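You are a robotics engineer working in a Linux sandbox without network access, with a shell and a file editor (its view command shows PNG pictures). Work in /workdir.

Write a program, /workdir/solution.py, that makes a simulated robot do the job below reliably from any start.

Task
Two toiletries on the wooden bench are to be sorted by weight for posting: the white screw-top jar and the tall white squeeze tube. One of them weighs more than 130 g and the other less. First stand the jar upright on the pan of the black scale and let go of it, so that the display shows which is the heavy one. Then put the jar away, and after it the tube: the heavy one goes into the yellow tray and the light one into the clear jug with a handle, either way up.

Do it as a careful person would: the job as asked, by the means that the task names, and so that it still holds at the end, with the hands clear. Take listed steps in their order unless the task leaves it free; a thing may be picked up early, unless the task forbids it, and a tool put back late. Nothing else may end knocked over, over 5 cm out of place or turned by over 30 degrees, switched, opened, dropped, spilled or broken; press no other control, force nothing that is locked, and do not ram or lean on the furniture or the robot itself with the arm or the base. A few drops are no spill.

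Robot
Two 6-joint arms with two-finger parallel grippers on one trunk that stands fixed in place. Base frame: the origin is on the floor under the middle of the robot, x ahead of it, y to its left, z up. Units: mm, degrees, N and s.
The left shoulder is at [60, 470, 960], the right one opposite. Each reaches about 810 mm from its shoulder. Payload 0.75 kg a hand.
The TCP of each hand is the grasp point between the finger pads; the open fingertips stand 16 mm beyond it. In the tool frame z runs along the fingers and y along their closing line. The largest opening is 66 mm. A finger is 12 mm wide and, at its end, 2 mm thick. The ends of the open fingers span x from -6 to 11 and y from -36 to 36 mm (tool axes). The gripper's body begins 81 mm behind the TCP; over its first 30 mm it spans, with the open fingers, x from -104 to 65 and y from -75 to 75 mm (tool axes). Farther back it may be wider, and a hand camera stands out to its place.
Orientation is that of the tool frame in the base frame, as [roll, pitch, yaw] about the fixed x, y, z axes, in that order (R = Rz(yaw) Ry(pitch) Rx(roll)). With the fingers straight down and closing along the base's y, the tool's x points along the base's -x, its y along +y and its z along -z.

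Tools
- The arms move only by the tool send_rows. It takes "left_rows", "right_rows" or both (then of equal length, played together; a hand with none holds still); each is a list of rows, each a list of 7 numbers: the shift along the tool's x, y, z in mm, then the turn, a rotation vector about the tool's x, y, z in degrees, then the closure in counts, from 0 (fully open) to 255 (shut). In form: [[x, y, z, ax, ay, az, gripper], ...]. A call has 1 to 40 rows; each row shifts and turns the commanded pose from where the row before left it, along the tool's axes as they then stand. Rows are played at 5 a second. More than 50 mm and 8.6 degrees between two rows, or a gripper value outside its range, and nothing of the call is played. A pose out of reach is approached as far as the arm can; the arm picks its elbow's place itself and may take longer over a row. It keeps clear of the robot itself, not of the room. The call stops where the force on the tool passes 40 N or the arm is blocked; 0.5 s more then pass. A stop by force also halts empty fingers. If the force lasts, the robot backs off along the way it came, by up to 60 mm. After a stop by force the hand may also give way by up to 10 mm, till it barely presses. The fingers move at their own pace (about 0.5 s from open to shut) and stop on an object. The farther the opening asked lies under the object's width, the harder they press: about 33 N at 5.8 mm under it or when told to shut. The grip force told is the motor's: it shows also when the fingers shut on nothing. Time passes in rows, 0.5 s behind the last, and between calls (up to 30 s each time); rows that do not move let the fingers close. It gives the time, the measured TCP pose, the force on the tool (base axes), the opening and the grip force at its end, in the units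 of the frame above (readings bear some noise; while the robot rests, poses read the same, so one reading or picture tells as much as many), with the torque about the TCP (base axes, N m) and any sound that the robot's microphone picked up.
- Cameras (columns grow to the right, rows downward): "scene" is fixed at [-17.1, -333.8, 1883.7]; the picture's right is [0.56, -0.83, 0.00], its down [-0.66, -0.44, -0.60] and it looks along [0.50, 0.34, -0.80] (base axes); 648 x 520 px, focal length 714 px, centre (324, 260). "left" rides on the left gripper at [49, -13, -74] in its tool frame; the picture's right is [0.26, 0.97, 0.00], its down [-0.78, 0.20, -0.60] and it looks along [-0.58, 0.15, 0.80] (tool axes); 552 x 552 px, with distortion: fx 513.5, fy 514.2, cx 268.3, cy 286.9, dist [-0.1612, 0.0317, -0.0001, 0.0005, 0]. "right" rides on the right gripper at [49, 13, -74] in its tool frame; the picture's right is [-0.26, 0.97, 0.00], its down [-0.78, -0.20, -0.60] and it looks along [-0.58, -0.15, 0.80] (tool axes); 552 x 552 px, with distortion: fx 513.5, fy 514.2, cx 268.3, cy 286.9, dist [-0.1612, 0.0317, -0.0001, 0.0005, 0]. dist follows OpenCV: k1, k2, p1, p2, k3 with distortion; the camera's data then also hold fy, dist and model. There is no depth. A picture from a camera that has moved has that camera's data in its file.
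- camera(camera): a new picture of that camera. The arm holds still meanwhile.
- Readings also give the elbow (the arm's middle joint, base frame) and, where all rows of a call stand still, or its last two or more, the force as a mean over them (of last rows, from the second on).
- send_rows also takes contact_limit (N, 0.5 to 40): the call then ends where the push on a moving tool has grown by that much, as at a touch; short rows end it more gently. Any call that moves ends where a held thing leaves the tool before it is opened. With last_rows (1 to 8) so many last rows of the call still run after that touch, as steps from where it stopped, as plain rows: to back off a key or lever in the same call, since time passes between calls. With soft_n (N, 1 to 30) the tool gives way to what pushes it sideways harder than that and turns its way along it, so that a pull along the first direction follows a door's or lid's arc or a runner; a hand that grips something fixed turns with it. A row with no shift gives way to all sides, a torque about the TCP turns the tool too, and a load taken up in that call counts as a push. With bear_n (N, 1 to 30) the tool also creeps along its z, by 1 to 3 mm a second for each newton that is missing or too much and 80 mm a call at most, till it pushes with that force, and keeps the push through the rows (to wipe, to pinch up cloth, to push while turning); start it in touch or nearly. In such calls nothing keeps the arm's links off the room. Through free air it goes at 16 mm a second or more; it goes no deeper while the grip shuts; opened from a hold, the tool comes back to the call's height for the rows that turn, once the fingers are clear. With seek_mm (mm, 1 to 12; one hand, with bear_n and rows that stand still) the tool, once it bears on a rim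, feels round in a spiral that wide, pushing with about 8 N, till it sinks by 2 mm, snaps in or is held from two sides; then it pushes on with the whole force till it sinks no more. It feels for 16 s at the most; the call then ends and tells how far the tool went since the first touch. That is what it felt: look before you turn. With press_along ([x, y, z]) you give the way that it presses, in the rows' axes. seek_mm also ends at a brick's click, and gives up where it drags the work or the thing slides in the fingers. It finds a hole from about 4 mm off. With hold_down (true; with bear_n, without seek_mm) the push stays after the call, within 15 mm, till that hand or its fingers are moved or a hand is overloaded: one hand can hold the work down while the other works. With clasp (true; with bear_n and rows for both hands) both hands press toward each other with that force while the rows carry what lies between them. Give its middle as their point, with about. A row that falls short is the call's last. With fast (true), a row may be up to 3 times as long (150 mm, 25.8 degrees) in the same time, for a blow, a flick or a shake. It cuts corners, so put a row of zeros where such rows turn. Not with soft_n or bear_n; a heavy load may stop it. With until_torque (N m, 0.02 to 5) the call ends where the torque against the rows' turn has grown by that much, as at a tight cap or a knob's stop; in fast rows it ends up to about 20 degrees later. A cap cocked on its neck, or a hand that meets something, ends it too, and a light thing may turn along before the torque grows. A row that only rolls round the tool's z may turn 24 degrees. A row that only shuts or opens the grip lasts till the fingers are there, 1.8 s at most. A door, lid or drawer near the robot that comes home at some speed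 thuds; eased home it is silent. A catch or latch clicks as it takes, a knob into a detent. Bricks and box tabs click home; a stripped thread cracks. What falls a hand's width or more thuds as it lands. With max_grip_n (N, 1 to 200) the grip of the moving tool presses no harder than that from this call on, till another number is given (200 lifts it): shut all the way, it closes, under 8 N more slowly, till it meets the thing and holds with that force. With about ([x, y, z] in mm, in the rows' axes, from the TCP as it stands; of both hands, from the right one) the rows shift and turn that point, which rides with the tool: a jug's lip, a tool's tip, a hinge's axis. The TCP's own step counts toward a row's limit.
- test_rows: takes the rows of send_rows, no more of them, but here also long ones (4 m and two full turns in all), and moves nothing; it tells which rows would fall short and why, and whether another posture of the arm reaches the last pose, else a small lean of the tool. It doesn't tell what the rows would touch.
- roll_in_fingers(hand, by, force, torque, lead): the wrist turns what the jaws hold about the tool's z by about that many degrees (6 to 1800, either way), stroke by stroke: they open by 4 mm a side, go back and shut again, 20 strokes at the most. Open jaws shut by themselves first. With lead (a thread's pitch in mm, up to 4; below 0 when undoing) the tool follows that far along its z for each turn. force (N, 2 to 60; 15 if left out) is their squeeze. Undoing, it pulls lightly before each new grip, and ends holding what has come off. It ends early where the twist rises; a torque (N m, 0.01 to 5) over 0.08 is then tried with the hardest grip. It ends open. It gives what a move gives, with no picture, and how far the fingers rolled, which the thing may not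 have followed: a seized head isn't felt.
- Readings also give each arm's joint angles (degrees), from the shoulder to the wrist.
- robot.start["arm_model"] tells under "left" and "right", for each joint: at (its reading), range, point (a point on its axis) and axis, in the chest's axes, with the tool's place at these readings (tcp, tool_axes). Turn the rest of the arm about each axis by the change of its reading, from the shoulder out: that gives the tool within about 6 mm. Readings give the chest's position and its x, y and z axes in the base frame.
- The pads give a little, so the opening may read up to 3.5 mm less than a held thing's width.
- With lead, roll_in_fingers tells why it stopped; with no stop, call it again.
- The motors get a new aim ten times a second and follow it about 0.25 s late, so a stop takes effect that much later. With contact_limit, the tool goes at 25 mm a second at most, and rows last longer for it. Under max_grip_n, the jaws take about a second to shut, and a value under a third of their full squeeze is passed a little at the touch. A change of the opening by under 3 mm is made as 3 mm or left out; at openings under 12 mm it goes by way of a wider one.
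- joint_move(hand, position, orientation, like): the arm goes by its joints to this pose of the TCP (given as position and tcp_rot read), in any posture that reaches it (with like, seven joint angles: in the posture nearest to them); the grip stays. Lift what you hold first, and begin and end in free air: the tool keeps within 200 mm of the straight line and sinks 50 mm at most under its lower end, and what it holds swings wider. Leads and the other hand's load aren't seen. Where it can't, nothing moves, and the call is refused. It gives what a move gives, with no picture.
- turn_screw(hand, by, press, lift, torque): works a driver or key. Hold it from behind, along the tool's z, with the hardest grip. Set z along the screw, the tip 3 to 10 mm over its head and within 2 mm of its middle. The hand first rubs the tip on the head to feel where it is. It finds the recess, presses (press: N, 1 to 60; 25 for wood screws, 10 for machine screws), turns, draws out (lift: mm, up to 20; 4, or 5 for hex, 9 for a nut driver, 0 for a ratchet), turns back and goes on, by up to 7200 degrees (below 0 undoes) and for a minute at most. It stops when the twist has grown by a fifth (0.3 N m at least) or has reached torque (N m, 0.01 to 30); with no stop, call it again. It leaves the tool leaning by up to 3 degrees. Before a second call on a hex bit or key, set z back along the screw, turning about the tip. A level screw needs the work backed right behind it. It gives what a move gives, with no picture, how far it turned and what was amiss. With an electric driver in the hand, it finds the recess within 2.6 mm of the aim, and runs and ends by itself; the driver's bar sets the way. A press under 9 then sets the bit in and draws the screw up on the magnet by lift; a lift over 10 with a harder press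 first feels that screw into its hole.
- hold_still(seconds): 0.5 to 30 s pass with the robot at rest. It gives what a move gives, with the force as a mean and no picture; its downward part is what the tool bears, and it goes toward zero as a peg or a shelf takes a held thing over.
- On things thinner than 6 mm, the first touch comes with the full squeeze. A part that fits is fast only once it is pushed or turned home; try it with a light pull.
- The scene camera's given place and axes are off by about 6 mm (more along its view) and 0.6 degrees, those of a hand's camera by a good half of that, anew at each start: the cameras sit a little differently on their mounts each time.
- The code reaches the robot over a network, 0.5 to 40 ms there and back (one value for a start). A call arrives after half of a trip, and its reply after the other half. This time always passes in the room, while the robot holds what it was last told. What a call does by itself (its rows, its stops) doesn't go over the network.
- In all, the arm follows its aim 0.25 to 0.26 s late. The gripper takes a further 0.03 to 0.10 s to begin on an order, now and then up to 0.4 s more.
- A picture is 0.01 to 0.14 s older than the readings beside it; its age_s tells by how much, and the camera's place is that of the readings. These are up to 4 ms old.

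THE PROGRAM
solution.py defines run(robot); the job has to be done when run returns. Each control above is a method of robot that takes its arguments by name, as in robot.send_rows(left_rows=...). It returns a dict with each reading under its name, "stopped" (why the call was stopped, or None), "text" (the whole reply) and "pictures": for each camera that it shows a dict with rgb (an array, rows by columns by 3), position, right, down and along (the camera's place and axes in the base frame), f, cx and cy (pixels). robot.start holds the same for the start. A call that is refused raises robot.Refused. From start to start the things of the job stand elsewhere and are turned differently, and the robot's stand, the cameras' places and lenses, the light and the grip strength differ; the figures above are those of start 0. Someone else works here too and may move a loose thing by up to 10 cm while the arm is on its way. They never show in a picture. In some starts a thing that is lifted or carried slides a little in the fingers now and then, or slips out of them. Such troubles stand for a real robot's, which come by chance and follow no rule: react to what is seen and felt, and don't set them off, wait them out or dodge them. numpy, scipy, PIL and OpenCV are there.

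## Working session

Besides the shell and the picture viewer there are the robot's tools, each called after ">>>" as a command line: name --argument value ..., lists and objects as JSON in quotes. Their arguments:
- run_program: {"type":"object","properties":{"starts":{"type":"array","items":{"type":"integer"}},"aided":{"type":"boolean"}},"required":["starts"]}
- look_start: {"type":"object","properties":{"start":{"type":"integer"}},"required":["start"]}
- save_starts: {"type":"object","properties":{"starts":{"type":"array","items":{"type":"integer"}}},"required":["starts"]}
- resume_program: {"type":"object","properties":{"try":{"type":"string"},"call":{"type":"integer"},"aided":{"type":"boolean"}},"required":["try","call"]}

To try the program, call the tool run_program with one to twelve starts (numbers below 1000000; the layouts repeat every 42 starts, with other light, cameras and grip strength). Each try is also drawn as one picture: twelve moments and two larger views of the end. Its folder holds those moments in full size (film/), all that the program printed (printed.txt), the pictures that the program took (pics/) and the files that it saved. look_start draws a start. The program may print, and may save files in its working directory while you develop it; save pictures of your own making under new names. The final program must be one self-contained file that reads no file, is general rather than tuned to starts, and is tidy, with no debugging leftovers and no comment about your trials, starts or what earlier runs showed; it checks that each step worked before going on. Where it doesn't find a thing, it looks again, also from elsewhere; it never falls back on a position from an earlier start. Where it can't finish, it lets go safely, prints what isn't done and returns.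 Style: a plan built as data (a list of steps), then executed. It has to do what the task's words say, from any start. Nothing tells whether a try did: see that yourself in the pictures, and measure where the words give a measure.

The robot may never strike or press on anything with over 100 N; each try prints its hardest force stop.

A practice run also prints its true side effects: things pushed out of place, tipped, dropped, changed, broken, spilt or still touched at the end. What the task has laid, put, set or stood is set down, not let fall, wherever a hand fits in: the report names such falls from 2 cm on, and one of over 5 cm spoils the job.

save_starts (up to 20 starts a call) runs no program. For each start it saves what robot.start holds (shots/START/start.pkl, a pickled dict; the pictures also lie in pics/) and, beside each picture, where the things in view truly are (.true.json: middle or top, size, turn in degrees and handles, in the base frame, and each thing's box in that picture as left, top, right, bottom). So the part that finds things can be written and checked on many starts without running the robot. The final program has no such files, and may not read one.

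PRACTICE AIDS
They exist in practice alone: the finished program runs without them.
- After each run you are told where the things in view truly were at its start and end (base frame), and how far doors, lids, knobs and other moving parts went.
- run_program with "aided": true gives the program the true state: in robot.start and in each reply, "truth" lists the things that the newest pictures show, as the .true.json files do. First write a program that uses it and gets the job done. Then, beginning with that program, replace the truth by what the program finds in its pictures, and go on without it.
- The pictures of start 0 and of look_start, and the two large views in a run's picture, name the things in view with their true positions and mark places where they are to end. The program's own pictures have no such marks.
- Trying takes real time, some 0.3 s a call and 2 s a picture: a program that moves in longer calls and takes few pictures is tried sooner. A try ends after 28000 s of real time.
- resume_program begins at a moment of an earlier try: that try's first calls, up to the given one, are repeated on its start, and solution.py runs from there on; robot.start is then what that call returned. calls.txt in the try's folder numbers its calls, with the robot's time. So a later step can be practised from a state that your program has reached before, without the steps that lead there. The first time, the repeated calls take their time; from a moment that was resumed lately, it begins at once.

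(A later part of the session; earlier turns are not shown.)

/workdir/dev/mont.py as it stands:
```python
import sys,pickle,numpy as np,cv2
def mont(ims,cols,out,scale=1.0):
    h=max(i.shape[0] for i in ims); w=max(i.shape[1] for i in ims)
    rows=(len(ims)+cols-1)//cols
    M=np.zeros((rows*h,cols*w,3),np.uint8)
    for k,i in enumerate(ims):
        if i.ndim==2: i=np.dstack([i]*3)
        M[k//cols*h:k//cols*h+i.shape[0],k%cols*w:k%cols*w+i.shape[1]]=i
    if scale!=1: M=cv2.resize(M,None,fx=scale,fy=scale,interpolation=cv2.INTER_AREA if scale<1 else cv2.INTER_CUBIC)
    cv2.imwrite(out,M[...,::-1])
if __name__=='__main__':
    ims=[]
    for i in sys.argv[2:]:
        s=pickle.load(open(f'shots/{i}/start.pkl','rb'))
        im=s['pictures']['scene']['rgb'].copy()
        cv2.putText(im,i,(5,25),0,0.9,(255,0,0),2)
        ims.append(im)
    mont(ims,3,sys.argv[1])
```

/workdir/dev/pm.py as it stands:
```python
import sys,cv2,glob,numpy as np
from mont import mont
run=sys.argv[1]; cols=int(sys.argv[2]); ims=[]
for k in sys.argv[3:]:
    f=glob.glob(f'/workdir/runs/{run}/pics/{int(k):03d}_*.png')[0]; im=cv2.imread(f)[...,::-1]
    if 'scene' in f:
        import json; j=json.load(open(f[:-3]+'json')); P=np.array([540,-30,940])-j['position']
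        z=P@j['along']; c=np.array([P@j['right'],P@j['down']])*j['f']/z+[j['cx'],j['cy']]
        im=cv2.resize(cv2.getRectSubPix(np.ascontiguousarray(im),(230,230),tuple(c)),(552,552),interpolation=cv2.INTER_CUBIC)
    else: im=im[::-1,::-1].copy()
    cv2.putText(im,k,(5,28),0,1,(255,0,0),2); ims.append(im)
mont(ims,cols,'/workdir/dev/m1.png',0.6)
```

>>> run_program --starts '[148,149,150,151,152,153,154,155,156,157,158,159]'

```text
start 148: the program ran to its end; ended at 177 s after 122 calls; force stops 0; side effects: none; picture: runs/038_start148/film.png
truly, at the start (base frame, mm): vitamin jar middle [410.0, -50.0, 951.0], turned 90.0 degrees; dosing scale pan top [598.0, 20.0, 918.0], turned -90.0 degrees; hand cream tube middle [400.0, 90.0, 990.0], turned 90.0 degrees; measuring jug middle [520.0, 198.0, 963.0], turned 90.0 degrees; door key middle [340.0, 460.0, 901.0], turned 130.0 degrees; coin middle [340.0, 520.0, 901.0], turned 90.0 degrees; coat button middle [340.0, 590.0, 902.0], turned 90.0 degrees; sorting bench right drawer middle [499.0, 437.0, 781.0], slid to 0.0 (shut 0.0, open 336.0); ultraviolet steriliser start button middle [662.0, 390.0, 918.0], slid to -0.0 (shut 0.0, open 3.0); pocket finds tray middle [520.0, -180.0, 920.0], turned -180.0 degrees; toothbrush middle [564.0, 732.0, 906.0], turned -158.0 degrees
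truly, at the end (base frame, mm): vitamin jar middle [546.0, -182.0, 955.0], turned 49.0 degrees; dosing scale pan top [598.0, 20.0, 918.0], turned -90.0 degrees; pocket finds tray inside top [520.0, -180.0, 904.0], turned -180.0 degrees; hand cream tube middle [523.0, 221.0, 994.0], turned 149.0 degrees; measuring jug middle [520.0, 198.0, 963.0], turned 90.0 degrees; coin middle [340.0, 520.0, 901.0], turned 90.0 degrees; door key middle [340.0, 460.0, 901.0], turned 130.0 degrees
truly, parts that move: sorting bench right drawer slides from 0 (shut) to 336 (open) mm: 0 at the start, 0 to 0 on the way, 0 at the end; ultraviolet steriliser start button slides from 0 (shut) to 3 (open) mm: -0 at the start, -0 to -0 on the way, -0 at the end; dosing scale tare button slides from 0 (shut) to 2 (open) mm: -0 at the start, -0 to -0 on the way, -0 at the end; sorting bench far right drawer slides from 0 (shut) to 336 (open) mm: 0 at the start, 0 to 0 on the way, 0 at the end; travel soap case lid turns from 0 (shut) to 120 (open) degrees: -0 at the start, -0 to -0 on the way, -0 at the end; hand vacuum power button slides from 0 (shut) to 2 (open) mm: -0 at the start, -0 to -0 on the way, -0 at the end; mending chest elastic drawer slides from 0 (shut) to 125 (open) mm: 0 at the start, 0 to 0 on the way, 0 at the end; mending chest ribbon drawer slides from 0 (shut) to 125 (open) mm: 0 at the start, 0 to 0 on the way, 0 at the end
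The scale shows 161 g with the jar.
Done: the jar is in the tray, the tube is in the jug

start 149: the program ran to its end; ended at 263 s after 167 calls; force stops 0; side effects: none; picture: runs/038_start149/film.png
truly, at the start (base frame, mm): vitamin jar middle [410.0, 0.0, 951.0], turned 90.0 degrees; dosing scale pan top [598.0, 70.0, 918.0], turned -90.0 degrees; pocket finds tray inside top [520.0, -130.0, 904.0], turned -180.0 degrees; hand cream tube middle [400.0, 140.0, 990.0], turned 90.0 degrees; measuring jug middle [520.0, 248.0, 963.0], turned 90.0 degrees; door key middle [340.0, 510.0, 901.0], turned 130.0 degrees; coin middle [340.0, 570.0, 901.0], turned 90.0 degrees; coat button middle [340.0, 640.0, 902.0], turned 90.0 degrees; sorting bench right drawer middle [499.0, 487.0, 781.0], slid to 0.0 (shut 0.0, open 336.0); ultraviolet steriliser start button middle [662.0, 440.0, 918.0], slid to -0.0 (shut 0.0, open 3.0)
truly, at the end (base frame, mm): vitamin jar middle [526.0, -161.0, 955.0], turned 3.0 degrees; dosing scale pan top [598.0, 70.0, 918.0], turned -90.0 degrees; pocket finds tray inside top [528.0, -167.0, 904.0], turned 175.0 degrees; hand cream tube middle [521.0, 269.0, 994.0], turned 160.0 degrees; measuring jug middle [520.0, 248.0, 963.0], turned 90.0 degrees
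truly, parts that move: sorting bench right drawer slides from 0 (shut) to 336 (open) mm: 0 at the start, 0 to 0 on the way, 0 at the end; ultraviolet steriliser start button slides from 0 (shut) to 3 (open) mm: -0 at the start, -0 to -0 on the way, -0 at the end; dosing scale tare button slides from 0 (shut) to 2 (open) mm: -0 at the start, -0 to -0 on the way, -0 at the end; sorting bench far right drawer slides from 0 (shut) to 336 (open) mm: 0 at the start, 0 to 0 on the way, 0 at the end; travel soap case lid turns from 0 (shut) to 120 (open) degrees: -0 at the start, -0 to -0 on the way, -0 at the end; hand vacuum power button slides from 0 (shut) to 2 (open) mm: -0 at the start, -0 to -0 on the way, -0 at the end; mending chest ribbon drawer slides from 0 (shut) to 125 (open) mm: 0 at the start, 0 to 0 on the way, 0 at the end; mending chest elastic drawer slides from 0 (shut) to 125 (open) mm: 0 at the start, 0 to 0 on the way, 0 at the end
The scale shows 161 g with the jar.
Setback at 'put the jar away': the right arm stopped in row 5 (right hand): the held thing left the tool; the commanded pose is now the measured one
Done: the jar is in the tray, the tube is in the jug

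start 150: the program ran to its end; ended at 165 s after 121 calls; force stops 0; side effects: none; picture: runs/038_start150/film.png
truly, at the start (base frame, mm): vitamin jar middle [410.0, -100.0, 951.0], turned 90.0 degrees; dosing scale pan top [598.0, -30.0, 918.0], turned -90.0 degrees; pocket finds tray inside top [520.0, -230.0, 904.0], turned -180.0 degrees; hand cream tube middle [400.0, 40.0, 990.0], turned 90.0 degrees; measuring jug middle [520.0, 148.0, 963.0], turned 90.0 degrees; coin middle [340.0, 470.0, 901.0], turned 90.0 degrees; door key middle [340.0, 410.0, 901.0], turned 130.0 degrees; coat button middle [340.0, 540.0, 902.0], turned 90.0 degrees; pocket finds tray middle [520.0, -230.0, 920.0], turned -180.0 degrees; vitamin jar lid middle [410.0, -100.0, 998.0], turned 90.0 degrees; toothbrush middle [564.0, 682.0, 906.0], turned -158.0 degrees; sorting bench right drawer middle [499.0, 387.0, 781.0], slid to 0.0 (shut 0.0, open 336.0)
truly, at the end (base frame, mm): vitamin jar middle [543.0, -230.0, 955.0], turned 66.0 degrees; dosing scale pan top [598.0, -30.0, 918.0], turned -90.0 degrees; hand cream tube middle [522.0, 172.0, 994.0], turned 145.0 degrees; measuring jug middle [520.0, 148.0, 963.0], turned 90.0 degrees; clothes peg middle [328.0, 849.0, 905.0], turned 101.0 degrees; coat button middle [340.0, 540.0, 902.0], turned 90.0 degrees; clothes peg jaw middle [338.0, 849.0, 905.0], turned to -0.0 degrees (shut 0.0, open 20.0); coin middle [340.0, 470.0, 901.0], turned 90.0 degrees; clothes peg jaw middle [338.0, 949.0, 905.0], turned to -0.0 degrees (shut 0.0, open 20.0); door key middle [340.0, 410.0, 901.0], turned 130.0 degrees
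truly, parts that move: sorting bench right drawer slides from 0 (shut) to 336 (open) mm: 0 at the start, 0 to 0 on the way, 0 at the end; clothes peg jaw turns from 0 (shut) to 20 (open) degrees: -0 at the start, -0 to -0 on the way, -0 at the end; clothes peg jaw turns from 0 (shut) to 20 (open) degrees: -0 at the start, -0 to -0 on the way, -0 at the end; dosing scale tare button slides from 0 (shut) to 2 (open) mm: -0 at the start, -0 to -0 on the way, -0 at the end; sorting bench far right drawer slides from 0 (shut) to 336 (open) mm: 0 at the start, 0 to 0 on the way, 0 at the end; travel soap case lid turns from 0 (shut) to 120 (open) degrees: -0 at the start, -0 to -0 on the way, -0 at the end; clothes peg jaw turns from 0 (shut) to 20 (open) degrees: -0 at the start, -0 to -0 on the way, -0 at the end; mending chest elastic drawer slides from 0 (shut) to 125 (open) mm: 0 at the start, 0 to 0 on the way, 0 at the end
The scale shows 161 g with the jar.
Done: the jar is in the tray, the tube is in the jug

start 151: the program ran to its end; ended at 206 s after 131 calls; force stops 0; side effects: none; picture: runs/038_start151/film.png
truly, at the start (base frame, mm): vitamin jar middle [460.0, 0.0, 951.0], turned 90.0 degrees; dosing scale pan top [648.0, 70.0, 918.0], turned -90.0 degrees; pocket finds tray inside top [570.0, -130.0, 904.0], turned -180.0 degrees; hand cream tube middle [450.0, 140.0, 990.0], turned 90.0 degrees; measuring jug middle [570.0, 248.0, 963.0], turned 90.0 degrees; door key middle [390.0, 510.0, 901.0], turned 130.0 degrees; coin middle [390.0, 570.0, 901.0], turned 90.0 degrees; coat button middle [390.0, 640.0, 902.0], turned 90.0 degrees
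truly, at the end (base frame, mm): vitamin jar middle [592.0, -131.0, 955.0], turned 87.0 degrees; dosing scale pan top [648.0, 70.0, 918.0], turned -90.0 degrees; pocket finds tray inside top [570.0, -130.0, 904.0], turned 180.0 degrees; hand cream tube middle [575.0, 269.0, 994.0], turned 158.0 degrees; measuring jug middle [570.0, 248.0, 963.0], turned 90.0 degrees; coat button middle [390.0, 640.0, 902.0], turned 90.0 degrees; coin middle [390.0, 570.0, 901.0], turned 90.0 degrees; door key middle [390.0, 510.0, 901.0], turned 130.0 degrees; clothes peg middle [378.0, 949.0, 905.0], turned 101.0 degrees
truly, parts that move: dosing scale tare button slides from 0 (shut) to 2 (open) mm: -0 at the start, -0 to -0 on the way, -0 at the end; sorting bench far right drawer slides from 0 (shut) to 336 (open) mm: 0 at the start, 0 to 0 on the way, 0 at the end; travel soap case lid turns from 0 (shut) to 120 (open) degrees: -0 at the start, -0 to -0 on the way, -0 at the end; hand vacuum power button slides from 0 (shut) to 2 (open) mm: -0 at the start, -0 to -0 on the way, -0 at the end; mending chest elastic drawer slides from 0 (shut) to 125 (open) mm: 0 at the start, 0 to 0 on the way, 0 at the end; mending chest ribbon drawer slides from 0 (shut) to 125 (open) mm: 0 at the start, 0 to 0 on the way, 0 at the end; sorting bench right drawer slides from 0 (shut) to 336 (open) mm: 0 at the start, 0 to 0 on the way, 0 at the end; ultraviolet steriliser lid turns from 0 (shut) to 100 (open) degrees: -0 at the start, -0 to -0 on the way, -0 at the end
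The scale shows 161 g with the jar.
Done: the jar is in the tray, the tube is in the jug

start 152: the program ran to its end; ended at 170 s after 122 calls; force stops 0; side effects: none; picture: runs/038_start152/film.png
truly, at the start (base frame, mm): vitamin jar middle [410.0, -50.0, 951.0], turned 90.0 degrees; dosing scale pan top [598.0, 20.0, 918.0], turned -90.0 degrees; pocket finds tray inside top [520.0, -180.0, 904.0], turned -180.0 degrees; hand cream tube middle [400.0, 90.0, 990.0], turned 90.0 degrees; measuring jug middle [520.0, 198.0, 963.0], turned 90.0 degrees; door key middle [340.0, 460.0, 901.0], turned 130.0 degrees; coin middle [340.0, 520.0, 901.0], turned 90.0 degrees; coat button middle [340.0, 590.0, 902.0], turned 90.0 degrees; sorting bench right drawer middle [499.0, 437.0, 781.0], slid to 0.0 (shut 0.0, open 336.0); pocket finds tray middle [520.0, -180.0, 920.0], turned -180.0 degrees; ultraviolet steriliser start button middle [662.0, 390.0, 918.0], slid to -0.0 (shut 0.0, open 3.0); toothbrush middle [564.0, 732.0, 906.0], turned -158.0 degrees
truly, at the end (base frame, mm): vitamin jar middle [540.0, -181.0, 955.0], turned 84.0 degrees; dosing scale pan top [598.0, 20.0, 918.0], turned -90.0 degrees; pocket finds tray inside top [520.0, -180.0, 904.0], turned -180.0 degrees; hand cream tube middle [521.0, 218.0, 994.0], turned 150.0 degrees; measuring jug middle [520.0, 198.0, 963.0], turned 90.0 degrees; coat button middle [340.0, 590.0, 902.0], turned 90.0 degrees; coin middle [340.0, 520.0, 901.0], turned 90.0 degrees; clothes peg middle [328.0, 899.0, 905.0], turned 101.0 degrees; door key middle [340.0, 460.0, 901.0], turned 130.0 degrees
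truly, parts that move: sorting bench right drawer slides from 0 (shut) to 336 (open) mm: 0 at the start, 0 to 0 on the way, 0 at the end; ultraviolet steriliser start button slides from 0 (shut) to 3 (open) mm: -0 at the start, -0 to -0 on the way, -0 at the end; dosing scale tare button slides from 0 (shut) to 2 (open) mm: -0 at the start, -0 to -0 on the way, -0 at the end; sorting bench far right drawer slides from 0 (shut) to 336 (open) mm: 0 at the start, 0 to 0 on the way, 0 at the end; travel soap case lid turns from 0 (shut) to 120 (open) degrees: -0 at the start, -0 to -0 on the way, -0 at the end; mending chest elastic drawer slides from 0 (shut) to 125 (open) mm: 0 at the start, 0 to 0 on the way, 0 at the end; mending chest ribbon drawer slides from 0 (shut) to 125 (open) mm: 0 at the start, 0 to 0 on the way, 0 at the end; ultraviolet steriliser lid turns from 0 (shut) to 100 (open) degrees: -0 at the start, -0 to -0 on the way, -0 at the end
The scale shows 161 g with the jar.
Done: the jar is in the tray, the tube is in the jug

start 153: the program ran to its end; ended at 201 s after 152 calls; force stops 0; side effects: none; picture: runs/038_start153/film.png
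truly, at the start (base frame, mm): vitamin jar middle [410.0, -100.0, 951.0], turned 90.0 degrees; dosing scale pan top [598.0, -30.0, 918.0], turned -90.0 degrees; pocket finds tray inside top [520.0, -230.0, 904.0], turned -180.0 degrees; hand cream tube middle [400.0, 40.0, 990.0], turned 90.0 degrees; measuring jug middle [520.0, 148.0, 963.0], turned 90.0 degrees; coin middle [340.0, 470.0, 901.0], turned 90.0 degrees; door key middle [340.0, 410.0, 901.0], turned 130.0 degrees; coat button middle [340.0, 540.0, 902.0], turned 90.0 degrees; pocket finds tray middle [520.0, -230.0, 920.0], turned -180.0 degrees; vitamin jar lid middle [410.0, -100.0, 998.0], turned 90.0 degrees; toothbrush middle [564.0, 682.0, 906.0], turned -158.0 degrees; sorting bench right drawer middle [499.0, 387.0, 781.0], slid to 0.0 (shut 0.0, open 336.0)
truly, at the end (base frame, mm): vitamin jar middle [524.0, -226.0, 955.0], turned 72.0 degrees; dosing scale pan top [598.0, -30.0, 918.0], turned -90.0 degrees; pocket finds tray inside top [520.0, -230.0, 904.0], turned 180.0 degrees; hand cream tube middle [522.0, 174.0, 994.0], turned 144.0 degrees; measuring jug middle [520.0, 148.0, 963.0], turned 90.0 degrees; door key middle [340.0, 410.0, 901.0], turned 130.0 degrees
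truly, parts that move: sorting bench right drawer slides from 0 (shut) to 336 (open) mm: 0 at the start, 0 to 0 on the way, 0 at the end; dosing scale tare button slides from 0 (shut) to 2 (open) mm: -0 at the start, -0 to -0 on the way, -0 at the end; sorting bench far right drawer slides from 0 (shut) to 336 (open) mm: 0 at the start, 0 to 0 on the way, 0 at the end; travel soap case lid turns from 0 (shut) to 120 (open) degrees: -0 at the start, -0 to -0 on the way, -0 at the end; mending chest elastic drawer slides from 0 (shut) to 125 (open) mm: 0 at the start, 0 to 0 on the way, 0 at the end; ultraviolet steriliser start button slides from 0 (shut) to 3 (open) mm: -0 at the start, -0 to -0 on the way, -0 at the end; mending chest ribbon drawer slides from 0 (shut) to 125 (open) mm: 0 at the start, 0 to 0 on the way, 0 at the end; mending chest thimbles drawer slides from 0 (shut) to 125 (open) mm: 0 at the start, 0 to 0 on the way, 0 at the end
The scale shows 161 g with the jar.
Setback at 'put the jar away': the jar slid in the fingers
Done: the jar is in the tray, the tube is in the jug

start 154: the program ran to its end; ended at 177 s after 125 calls; force stops 0; side effects: none; picture: runs/038_start154/film.png
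truly, at the start (base frame, mm): vitamin jar middle [460.0, -100.0, 951.0], turned 90.0 degrees; dosing scale pan top [648.0, -30.0, 918.0], turned -90.0 degrees; pocket finds tray inside top [570.0, -230.0, 904.0], turned -180.0 degrees; hand cream tube middle [450.0, 40.0, 990.0], turned 90.0 degrees; measuring jug middle [570.0, 148.0, 963.0], turned 90.0 degrees; coin middle [390.0, 470.0, 901.0], turned 90.0 degrees; door key middle [390.0, 410.0, 901.0], turned 130.0 degrees; coat button middle [390.0, 540.0, 902.0], turned 90.0 degrees; vitamin jar lid middle [460.0, -100.0, 998.0], turned 90.0 degrees; pocket finds tray middle [570.0, -230.0, 920.0], turned -180.0 degrees
truly, at the end (base frame, mm): vitamin jar middle [592.0, -229.0, 955.0], turned 70.0 degrees; dosing scale pan top [648.0, -30.0, 918.0], turned -90.0 degrees; pocket finds tray inside top [570.0, -230.0, 904.0], turned -180.0 degrees; hand cream tube middle [627.0, 158.0, 994.0], turned 151.0 degrees; measuring jug middle [627.0, 136.0, 963.0], turned 92.0 degrees; clothes peg middle [378.0, 849.0, 905.0], turned 101.0 degrees; clothes peg jaw middle [388.0, 849.0, 905.0], turned to -0.0 degrees (shut 0.0, open 20.0); coat button middle [390.0, 540.0, 902.0], turned 90.0 degrees; coin middle [390.0, 470.0, 901.0], turned 90.0 degrees; clothes peg middle [378.0, 949.0, 905.0], turned 95.0 degrees; clothes peg jaw middle [388.0, 949.0, 905.0], turned to -0.0 degrees (shut 0.0, open 20.0); door key middle [390.0, 410.0, 901.0], turned 130.0 degrees
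truly, parts that move: clothes peg jaw turns from 0 (shut) to 20 (open) degrees: -0 at the start, -0 to -0 on the way, -0 at the end; clothes peg jaw turns from 0 (shut) to 20 (open) degrees: -0 at the start, -0 to -0 on the way, -0 at the end; dosing scale tare button slides from 0 (shut) to 2 (open) mm: -0 at the start, -0 to -0 on the way, -0 at the end; sorting bench far right drawer slides from 0 (shut) to 336 (open) mm: 0 at the start, 0 to 0 on the way, 0 at the end; travel soap case lid turns from 0 (shut) to 120 (open) degrees: -0 at the start, -0 to -0 on the way, -0 at the end; clothes peg jaw turns from 0 (shut) to 20 (open) degrees: -0 at the start, -0 to -0 on the way, -0 at the end; hand vacuum power button slides from 0 (shut) to 2 (open) mm: -0 at the start, -0 to -0 on the way, -0 at the end; mending chest elastic drawer slides from 0 (shut) to 125 (open) mm: 0 at the start, 0 to 0 on the way, 0 at the end
The scale shows 161 g with the jar.
Done: the jar is in the tray, the tube is in the jug

start 155: the program ran to its end; ended at 188 s after 120 calls; force stops 0; side effects: none; picture: runs/038_start155/film.png
truly, at the start (base frame, mm): vitamin jar middle [460.0, 0.0, 951.0], turned 90.0 degrees; dosing scale pan top [648.0, 70.0, 918.0], turned -90.0 degrees; pocket finds tray inside top [570.0, -130.0, 904.0], turned -180.0 degrees; hand cream tube middle [450.0, 140.0, 990.0], turned 90.0 degrees; measuring jug middle [570.0, 248.0, 963.0], turned 90.0 degrees; door key middle [390.0, 510.0, 901.0], turned 130.0 degrees; coin middle [390.0, 570.0, 901.0], turned 90.0 degrees; coat button middle [390.0, 640.0, 902.0], turned 90.0 degrees
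truly, at the end (base frame, mm): vitamin jar middle [590.0, -130.0, 955.0], turned 94.0 degrees; dosing scale pan top [648.0, 70.0, 918.0], turned -90.0 degrees; pocket finds tray inside top [570.0, -130.0, 904.0], turned 180.0 degrees; hand cream tube middle [570.0, 270.0, 994.0], turned 151.0 degrees; measuring jug middle [570.0, 248.0, 963.0], turned 90.0 degrees; coat button middle [390.0, 640.0, 902.0], turned 90.0 degrees; coin middle [390.0, 570.0, 901.0], turned 90.0 degrees; door key middle [390.0, 510.0, 901.0], turned 130.0 degrees; clothes peg middle [378.0, 949.0, 905.0], turned 101.0 degrees
truly, parts that move: dosing scale tare button slides from 0 (shut) to 2 (open) mm: -0 at the start, -0 to -0 on the way, -0 at the end; sorting bench far right drawer slides from 0 (shut) to 336 (open) mm: 0 at the start, 0 to 0 on the way, 0 at the end; travel soap case lid turns from 0 (shut) to 120 (open) degrees: -0 at the start, -0 to -0 on the way, -0 at the end; hand vacuum power button slides from 0 (shut) to 2 (open) mm: -0 at the start, -0 to -0 on the way, -0 at the end; mending chest ribbon drawer slides from 0 (shut) to 125 (open) mm: 0 at the start, 0 to 0 on the way, 0 at the end; mending chest elastic drawer slides from 0 (shut) to 125 (open) mm: 0 at the start, 0 to 0 on the way, 0 at the end; sorting bench right drawer slides from 0 (shut) to 336 (open) mm: 0 at the start, 0 to 0 on the way, 0 at the end; ultraviolet steriliser lid turns from 0 (shut) to 100 (open) degrees: -0 at the start, -0 to -0 on the way, -0 at the end
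The scale shows 161 g with the jar.
Done: the jar is in the tray, the tube is in the jug

start 156: the program ran to its end; ended at 158 s after 122 calls; force stops 0; side effects: none; picture: runs/038_start156/film.png
truly, at the start (base frame, mm): vitamin jar middle [410.0, -150.0, 951.0], turned 90.0 degrees; dosing scale pan top [598.0, -80.0, 918.0], turned -90.0 degrees; pocket finds tray inside top [520.0, -280.0, 904.0], turned -180.0 degrees; hand cream tube middle [400.0, -10.0, 990.0], turned 90.0 degrees; measuring jug middle [520.0, 98.0, 963.0], turned 90.0 degrees; vitamin jar lid middle [410.0, -150.0, 998.0], turned 90.0 degrees; coat button middle [340.0, 490.0, 902.0], turned 90.0 degrees; coin middle [340.0, 420.0, 901.0], turned 90.0 degrees; door key middle [340.0, 360.0, 901.0], turned 130.0 degrees; dosing scale tare button middle [494.0, -135.0, 919.0], slid to -0.0 (shut 0.0, open 2.0); pocket finds tray middle [520.0, -280.0, 920.0], turned -180.0 degrees; toothbrush middle [564.0, 632.0, 906.0], turned -158.0 degrees; dosing scale middle [580.0, -80.0, 909.0], turned -90.0 degrees; hot towel cabinet power button middle [637.0, 640.0, 927.0], slid to -0.0 (shut 0.0, open 3.0); sorting bench right drawer middle [499.0, 337.0, 781.0], slid to 0.0 (shut 0.0, open 336.0)
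truly, at the end (base frame, mm): vitamin jar middle [523.0, -275.0, 955.0], turned 72.0 degrees; dosing scale pan top [598.0, -80.0, 918.0], turned -90.0 degrees; pocket finds tray inside top [520.0, -280.0, 904.0], turned 180.0 degrees; hand cream tube middle [524.0, 122.0, 994.0], turned 139.0 degrees; measuring jug middle [520.0, 98.0, 963.0], turned 90.0 degrees
truly, parts that move: dosing scale tare button slides from 0 (shut) to 2 (open) mm: -0 at the start, -0 to -0 on the way, -0 at the end; hot towel cabinet power button slides from 0 (shut) to 3 (open) mm: -0 at the start, -0 to -0 on the way, -0 at the end; sorting bench right drawer slides from 0 (shut) to 336 (open) mm: 0 at the start, 0 to 0 on the way, 0 at the end; sorting bench far right drawer slides from 0 (shut) to 336 (open) mm: 0 at the start, 0 to 0 on the way, 0 at the end; travel soap case lid turns from 0 (shut) to 120 (open) degrees: -0 at the start, -0 to -0 on the way, -0 at the end; mending chest elastic drawer slides from 0 (shut) to 125 (open) mm: 0 at the start, 0 to 0 on the way, 0 at the end; mending chest pegs drawer slides from 0 (shut) to 125 (open) mm: 0 at the start, 0 to 0 on the way, 0 at the end; mending chest ribbon drawer slides from 0 (shut) to 125 (open) mm: 0 at the start, 0 to 0 on the way, 0 at the end
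The scale shows 161 g with the jar.
Done: the jar is in the tray, the tube is in the jug

start 157: the program ran to its end; ended at 168 s after 119 calls; force stops 0; side effects: none; picture: runs/038_start157/film.png
truly, at the start (base frame, mm): vitamin jar middle [410.0, -50.0, 951.0], turned 90.0 degrees; dosing scale pan top [598.0, 20.0, 918.0], turned -90.0 degrees; pocket finds tray inside top [520.0, -180.0, 904.0], turned -180.0 degrees; hand cream tube middle [400.0, 90.0, 990.0], turned 90.0 degrees; measuring jug middle [520.0, 198.0, 963.0], turned 90.0 degrees; door key middle [340.0, 460.0, 901.0], turned 130.0 degrees; coin middle [340.0, 520.0, 901.0], turned 90.0 degrees; coat button middle [340.0, 590.0, 902.0], turned 90.0 degrees; sorting bench right drawer middle [499.0, 437.0, 781.0], slid to 0.0 (shut 0.0, open 336.0); ultraviolet steriliser start button middle [662.0, 390.0, 918.0], slid to -0.0 (shut 0.0, open 3.0); pocket finds tray middle [520.0, -180.0, 920.0], turned -180.0 degrees; toothbrush middle [564.0, 732.0, 906.0], turned -158.0 degrees
truly, at the end (base frame, mm): vitamin jar middle [524.0, -180.0, 955.0], turned 61.0 degrees; dosing scale pan top [598.0, 20.0, 918.0], turned -90.0 degrees; hand cream tube middle [524.0, 223.0, 994.0], turned 150.0 degrees; measuring jug middle [520.0, 198.0, 963.0], turned 90.0 degrees; coat button middle [340.0, 590.0, 902.0], turned 90.0 degrees; coin middle [340.0, 520.0, 901.0], turned 90.0 degrees; clothes peg middle [328.0, 899.0, 905.0], turned 101.0 degrees; clothes peg jaw middle [338.0, 899.0, 905.0], turned to -0.0 degrees (shut 0.0, open 20.0); door key middle [340.0, 460.0, 901.0], turned 130.0 degrees; clothes peg middle [328.0, 999.0, 905.0], turned 95.0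 degrees; clothes peg jaw middle [338.0, 999.0, 905.0], turned to -0.0 degrees (shut 0.0, open 20.0)
truly, parts that move: sorting bench right drawer slides from 0 (shut) to 336 (open) mm: 0 at the start, 0 to 0 on the way, 0 at the end; ultraviolet steriliser start button slides from 0 (shut) to 3 (open) mm: -0 at the start, -0 to -0 on the way, -0 at the end; clothes peg jaw turns from 0 (shut) to 20 (open) degrees: -0 at the start, -0 to -0 on the way, -0 at the end; clothes peg jaw turns from 0 (shut) to 20 (open) degrees: -0 at the start, -0 to -0 on the way, -0 at the end; clothes peg jaw turns from 0 (shut) to 20 (open) degrees: -0 at the start, -0 to -0 on the way, -0 at the end; dosing scale tare button slides from 0 (shut) to 2 (open) mm: -0 at the start, -0 to -0 on the way, -0 at the end; sorting bench far right drawer slides from 0 (shut) to 336 (open) mm: 0 at the start, 0 to 0 on the way, 0 at the end; travel soap case lid turns from 0 (shut) to 120 (open) degrees: -0 at the start, -0 to -0 on the way, -0 at the end
The scale shows 161 g with the jar.
Done: the jar is in the tray, the tube is in the jug

start 158: the program ran to its end; ended at 168 s after 119 calls; force stops 0; side effects: none; picture: runs/038_start158/film.png
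truly, at the start (base frame, mm): vitamin jar middle [410.0, -50.0, 951.0], turned 90.0 degrees; dosing scale pan top [598.0, 20.0, 918.0], turned -90.0 degrees; pocket finds tray inside top [520.0, -180.0, 904.0], turned -180.0 degrees; hand cream tube middle [400.0, 90.0, 990.0], turned 90.0 degrees; measuring jug middle [520.0, 198.0, 963.0], turned 90.0 degrees; door key middle [340.0, 460.0, 901.0], turned 130.0 degrees; coin middle [340.0, 520.0, 901.0], turned 90.0 degrees; coat button middle [340.0, 590.0, 902.0], turned 90.0 degrees; sorting bench right drawer middle [499.0, 437.0, 781.0], slid to 0.0 (shut 0.0, open 336.0); pocket finds tray middle [520.0, -180.0, 920.0], turned -180.0 degrees; ultraviolet steriliser start button middle [662.0, 390.0, 918.0], slid to -0.0 (shut 0.0, open 3.0); toothbrush middle [564.0, 732.0, 906.0], turned -158.0 degrees
truly, at the end (base frame, mm): vitamin jar middle [524.0, -181.0, 955.0], turned 77.0 degrees; dosing scale pan top [598.0, 20.0, 918.0], turned -90.0 degrees; pocket finds tray inside top [520.0, -180.0, 904.0], turned -180.0 degrees; hand cream tube middle [517.0, 219.0, 994.0], turned 149.0 degrees; measuring jug middle [520.0, 198.0, 963.0], turned 90.0 degrees; coat button middle [340.0, 590.0, 902.0], turned 90.0 degrees; coin middle [340.0, 520.0, 901.0], turned 90.0 degrees; clothes peg middle [328.0, 899.0, 905.0], turned 101.0 degrees; door key middle [340.0, 460.0, 901.0], turned 130.0 degrees; clothes peg middle [328.0, 999.0, 905.0], turned 95.0 degrees
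truly, parts that move: sorting bench right drawer slides from 0 (shut) to 336 (open) mm: 0 at the start, 0 to 0 on the way, 0 at the end; ultraviolet steriliser start button slides from 0 (shut) to 3 (open) mm: -0 at the start, -0 to -0 on the way, -0 at the end; dosing scale tare button slides from 0 (shut) to 2 (open) mm: -0 at the start, -0 to -0 on the way, -0 at the end; sorting bench far right drawer slides from 0 (shut) to 336 (open) mm: 0 at the start, 0 to 0 on the way, 0 at the end; travel soap case lid turns from 0 (shut) to 120 (open) degrees: -0 at the start, -0 to -0 on the way, -0 at the end; hand vacuum power button slides from 0 (shut) to 2 (open) mm: -0 at the start, -0 to -0 on the way, -0 at the end; mending chest elastic drawer slides from 0 (shut) to 125 (open) mm: 0 at the start, 0 to 0 on the way, 0 at the end; ultraviolet steriliser lid turns from 0 (shut) to 100 (open) degrees: -0 at the start, -0 to -0 on the way, -0 at the end
The scale shows 161 g with the jar.
Done: the jar is in the tray, the tube is in the jug

start 159: the program ran to its end; ended at 164 s after 122 calls; force stops 0; side effects: none; picture: runs/038_start159/film.png
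truly, at the start (base frame, mm): vitamin jar middle [410.0, -50.0, 951.0], turned 90.0 degrees; dosing scale pan top [598.0, 20.0, 918.0], turned -90.0 degrees; pocket finds tray inside top [520.0, -180.0, 904.0], turned -180.0 degrees; hand cream tube middle [400.0, 90.0, 990.0], turned 90.0 degrees; measuring jug middle [520.0, 198.0, 963.0], turned 90.0 degrees; door key middle [340.0, 460.0, 901.0], turned 130.0 degrees; coin middle [340.0, 520.0, 901.0], turned 90.0 degrees; coat button middle [340.0, 590.0, 902.0], turned 90.0 degrees; sorting bench right drawer middle [499.0, 437.0, 781.0], slid to 0.0 (shut 0.0, open 336.0); pocket finds tray middle [520.0, -180.0, 920.0], turned -180.0 degrees; ultraviolet steriliser start button middle [662.0, 390.0, 918.0], slid to -0.0 (shut 0.0, open 3.0); toothbrush middle [564.0, 732.0, 906.0], turned -158.0 degrees
truly, at the end (base frame, mm): vitamin jar middle [524.0, -180.0, 955.0], turned 81.0 degrees; dosing scale pan top [598.0, 20.0, 918.0], turned -90.0 degrees; pocket finds tray inside top [520.0, -180.0, 904.0], turned -180.0 degrees; hand cream tube middle [521.0, 217.0, 994.0], turned 150.0 degrees; measuring jug middle [520.0, 198.0, 963.0], turned 90.0 degrees; coat button middle [340.0, 590.0, 902.0], turned 90.0 degrees; coin middle [340.0, 520.0, 901.0], turned 90.0 degrees; clothes peg jaw middle [338.0, 899.0, 905.0], turned to -0.0 degrees (shut 0.0, open 20.0); door key middle [340.0, 460.0, 901.0], turned 130.0 degrees; clothes peg jaw middle [338.0, 999.0, 905.0], turned to -0.0 degrees (shut 0.0, open 20.0)
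truly, parts that move: sorting bench right drawer slides from 0 (shut) to 336 (open) mm: 0 at the start, 0 to 0 on the way, 0 at the end; ultraviolet steriliser start button slides from 0 (shut) to 3 (open) mm: -0 at the start, -0 to -0 on the way, -0 at the end; clothes peg jaw turns from 0 (shut) to 20 (open) degrees: -0 at the start, -0 to -0 on the way, -0 at the end; clothes peg jaw turns from 0 (shut) to 20 (open) degrees: -0 at the start, -0 to -0 on the way, -0 at the end; dosing scale tare button slides from 0 (shut) to 2 (open) mm: -0 at the start, -0 to -0 on the way, -0 at the end; sorting bench far right drawer slides from 0 (shut) to 336 (open) mm: 0 at the start, 0 to 0 on the way, 0 at the end; travel soap case lid turns from 0 (shut) to 120 (open) degrees: -0 at the start, -0 to -0 on the way, -0 at the end; clothes peg jaw turns from 0 (shut) to 20 (open) degrees: -0 at the start, -0 to -0 on the way, -0 at the end
The scale shows 161 g with the jar.
Done: the jar is in the tray, the tube is in the jug
```

View /workdir/runs/038_start149/film.png

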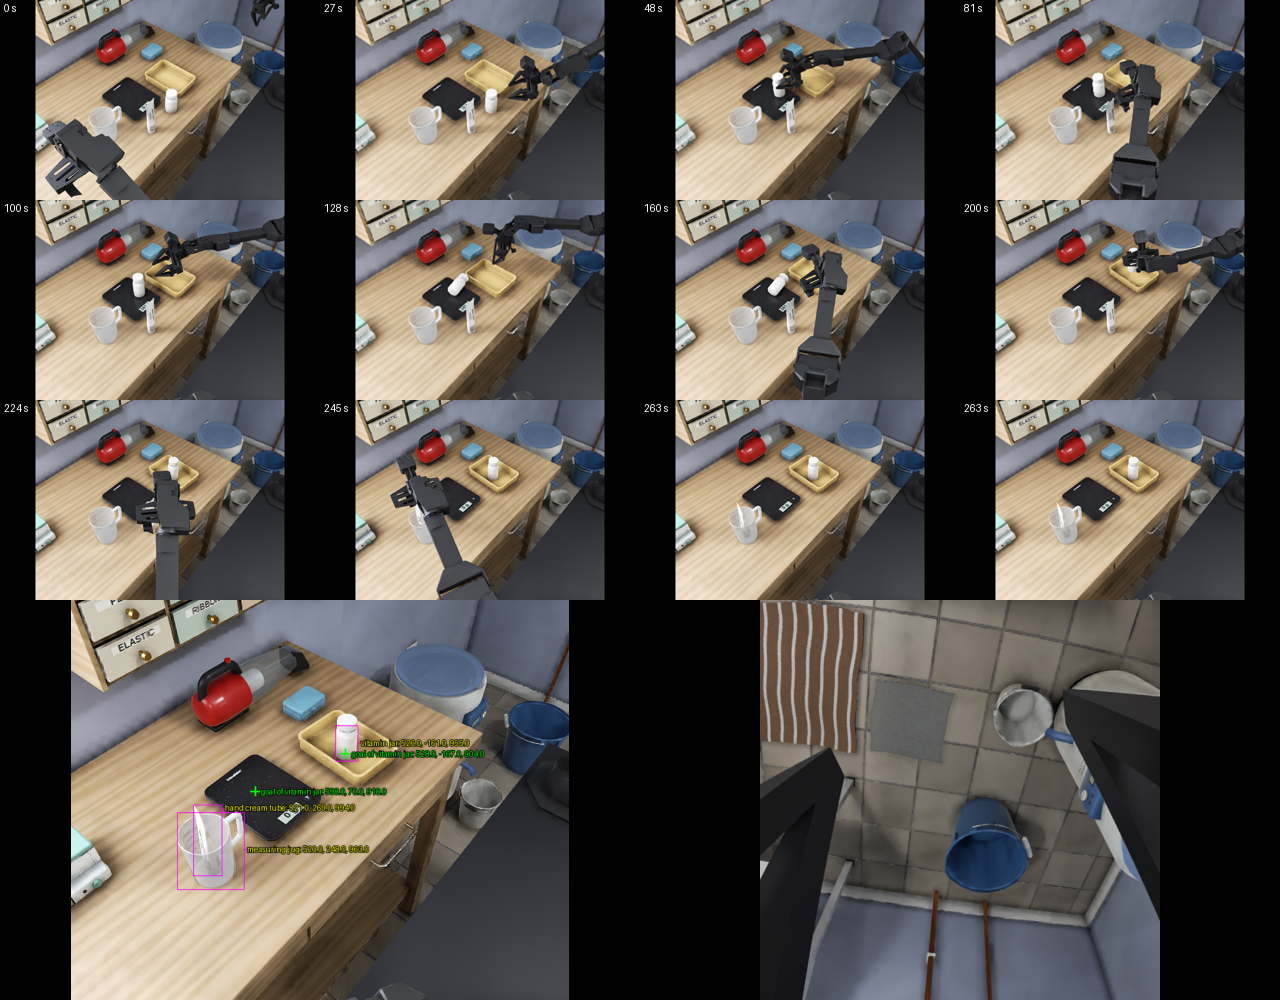

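```bash
cd /workdir/dev; ls ../runs/038_start149/pics/*scene.png | xargs -n1 basename | tr '\n' ' '; echo; ls ../runs/038_start154/pics/*scene.png | xargs -n1 basename | tr '\n' ' '
```

```text
000_scene.png 004_scene.png 005_scene.png 008_scene.png 012_scene.png 022_scene.png 027_scene.png 043_scene.png 044_scene.png 047_scene.png 053_scene.png 057_scene.png 060_scene.png 063_scene.png 072_scene.png 081_scene.png 084_scene.png 104_scene.png 106_scene.png 111_scene.png 114_scene.png 127_scene.png 131_scene.png 134_scene.png 148_scene.png 149_scene.png 151_scene.png 154_scene.png 163_scene.png 167_scene.png 170_scene.png 173_scene.png 189_scene.png 190_scene.png 191_scene.png 
000_scene.png 004_scene.png 005_scene.png 008_scene.png 011_scene.png 021_scene.png 026_scene.png 044_scene.png 045_scene.png 048_scene.png 054_scene.png 058_scene.png 061_scene.png 064_scene.png 075_scene.png 080_scene.png 083_scene.png 098_scene.png 099_scene.png 101_scene.png 104_scene.png 114_scene.png 119_scene.png 123_scene.png 126_scene.png 143_scene.png 144_scene.png 145_scene.png 
```

```bash
cd /workdir/dev; python pm.py 038_start149 4 60 81 84 104; cp m1.png m2.png; python pm.py 038_start154 4 99 104 114 119; python - <<'E'
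import cv2,numpy as np
cv2.imwrite('m1.png',np.vstack([cv2.imread('m2.png'),cv2.imread('m1.png')]))
E
cmp <(cat ../src/*.py) ../solution.py && cmp ../solution.py ../runs/038_start159/solution.py && cp ../solution.py final_v2.py && echo same
```

```text
same
```

View /workdir/dev/m1.png

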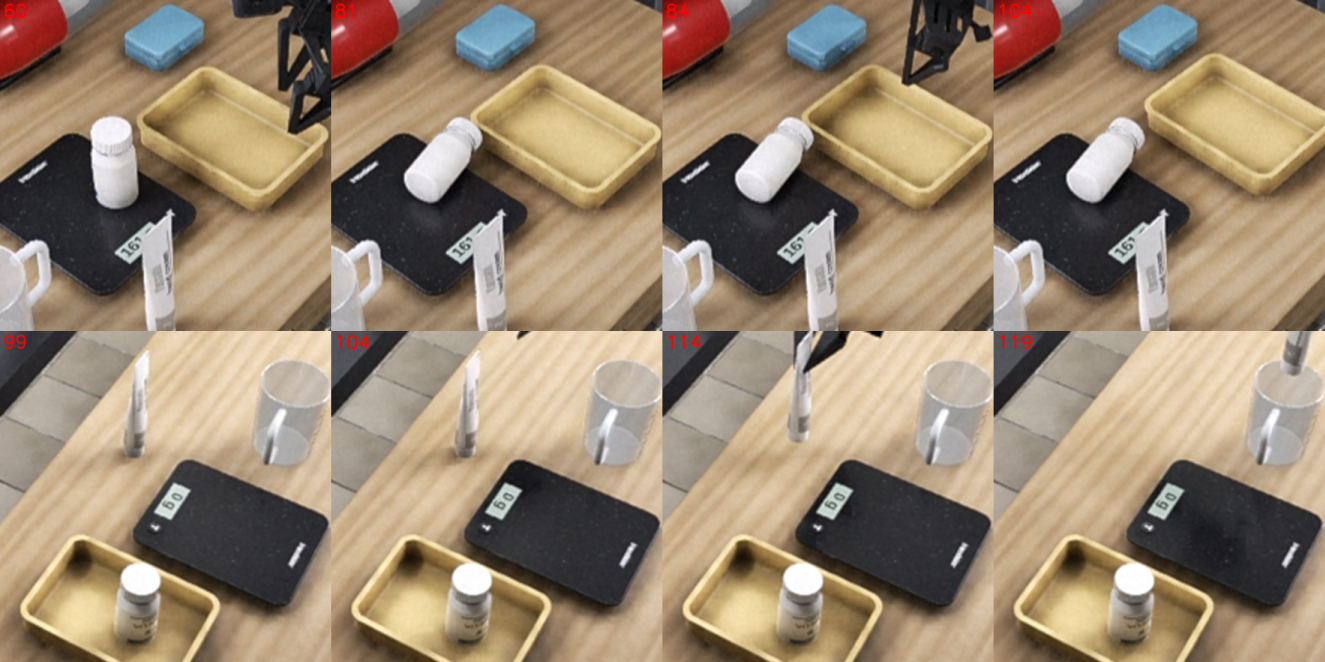

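```bash
cd /workdir/dev; python - <<'E'
import cv2,numpy as np
from mont import mont
ims=[]
for k in (0,4,5,8,11,21,26,44):
    im=cv2.imread(f'/workdir/runs/038_start154/pics/{k:03d}_scene.png')[...,::-1].copy(); cv2.putText(im,str(k),(5,35),0,1.2,(255,0,0),3); ims.append(im)
mont(ims,4,'m1.png',0.55)
E
```

```text
(no output)
```

View /workdir/dev/m1.png

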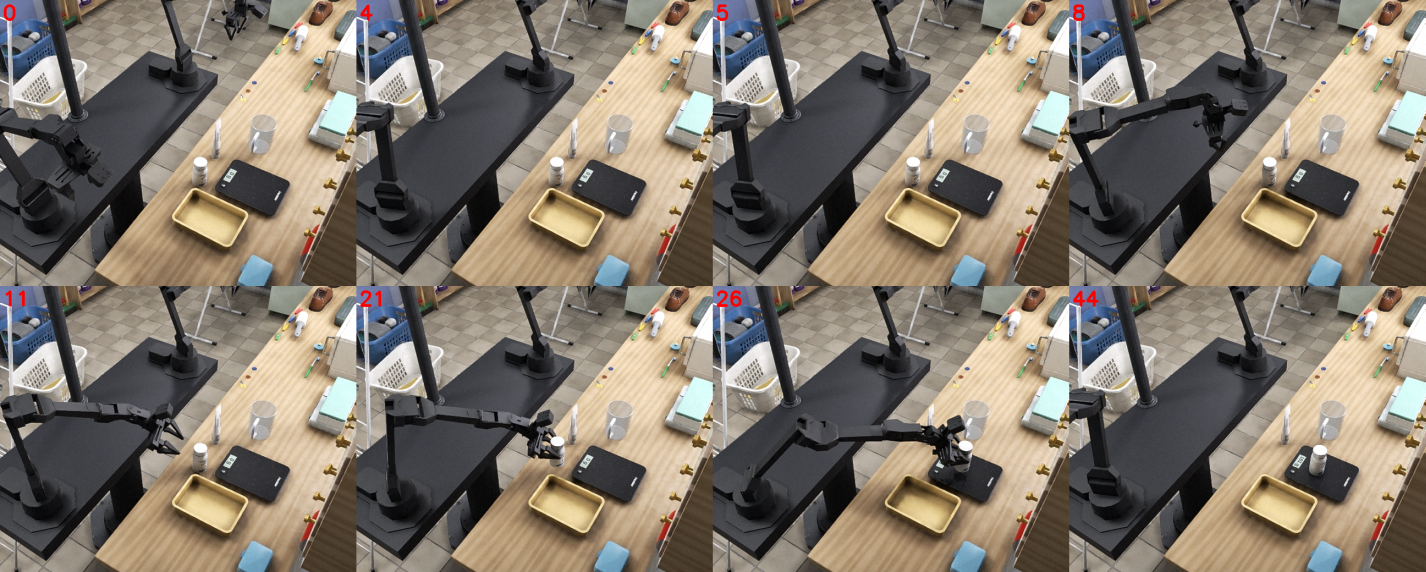

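```bash
cd /workdir/dev; python - <<'E'
import cv2,numpy as np
from mont import mont
ims=[]
for k in (45,48,54,58,61,64,75,80):
    im=cv2.imread(f'/workdir/runs/038_start154/pics/{k:03d}_scene.png')[...,::-1].copy(); cv2.putText(im,str(k),(5,35),0,1.2,(255,0,0),3); cv2.circle(im,(476,243),3,(255,0,0),-1); ims.append(im)
mont(ims,4,'m1.png',0.55)
E
```

```text
(no output)
```

View /workdir/dev/m1.png

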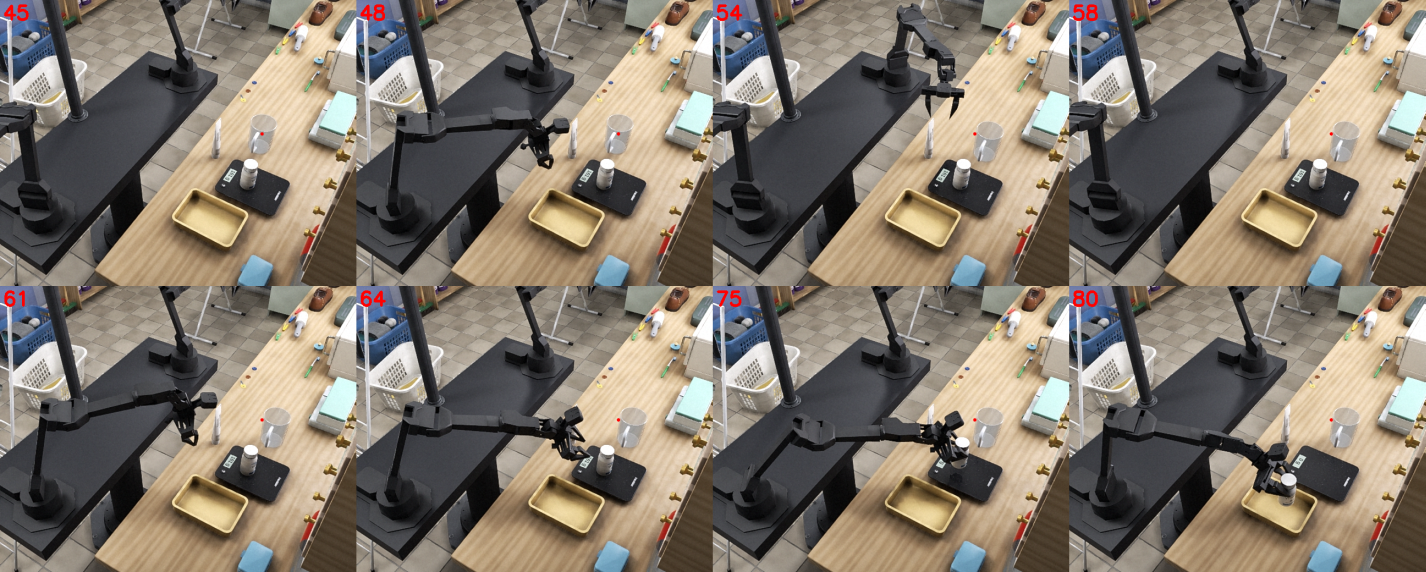

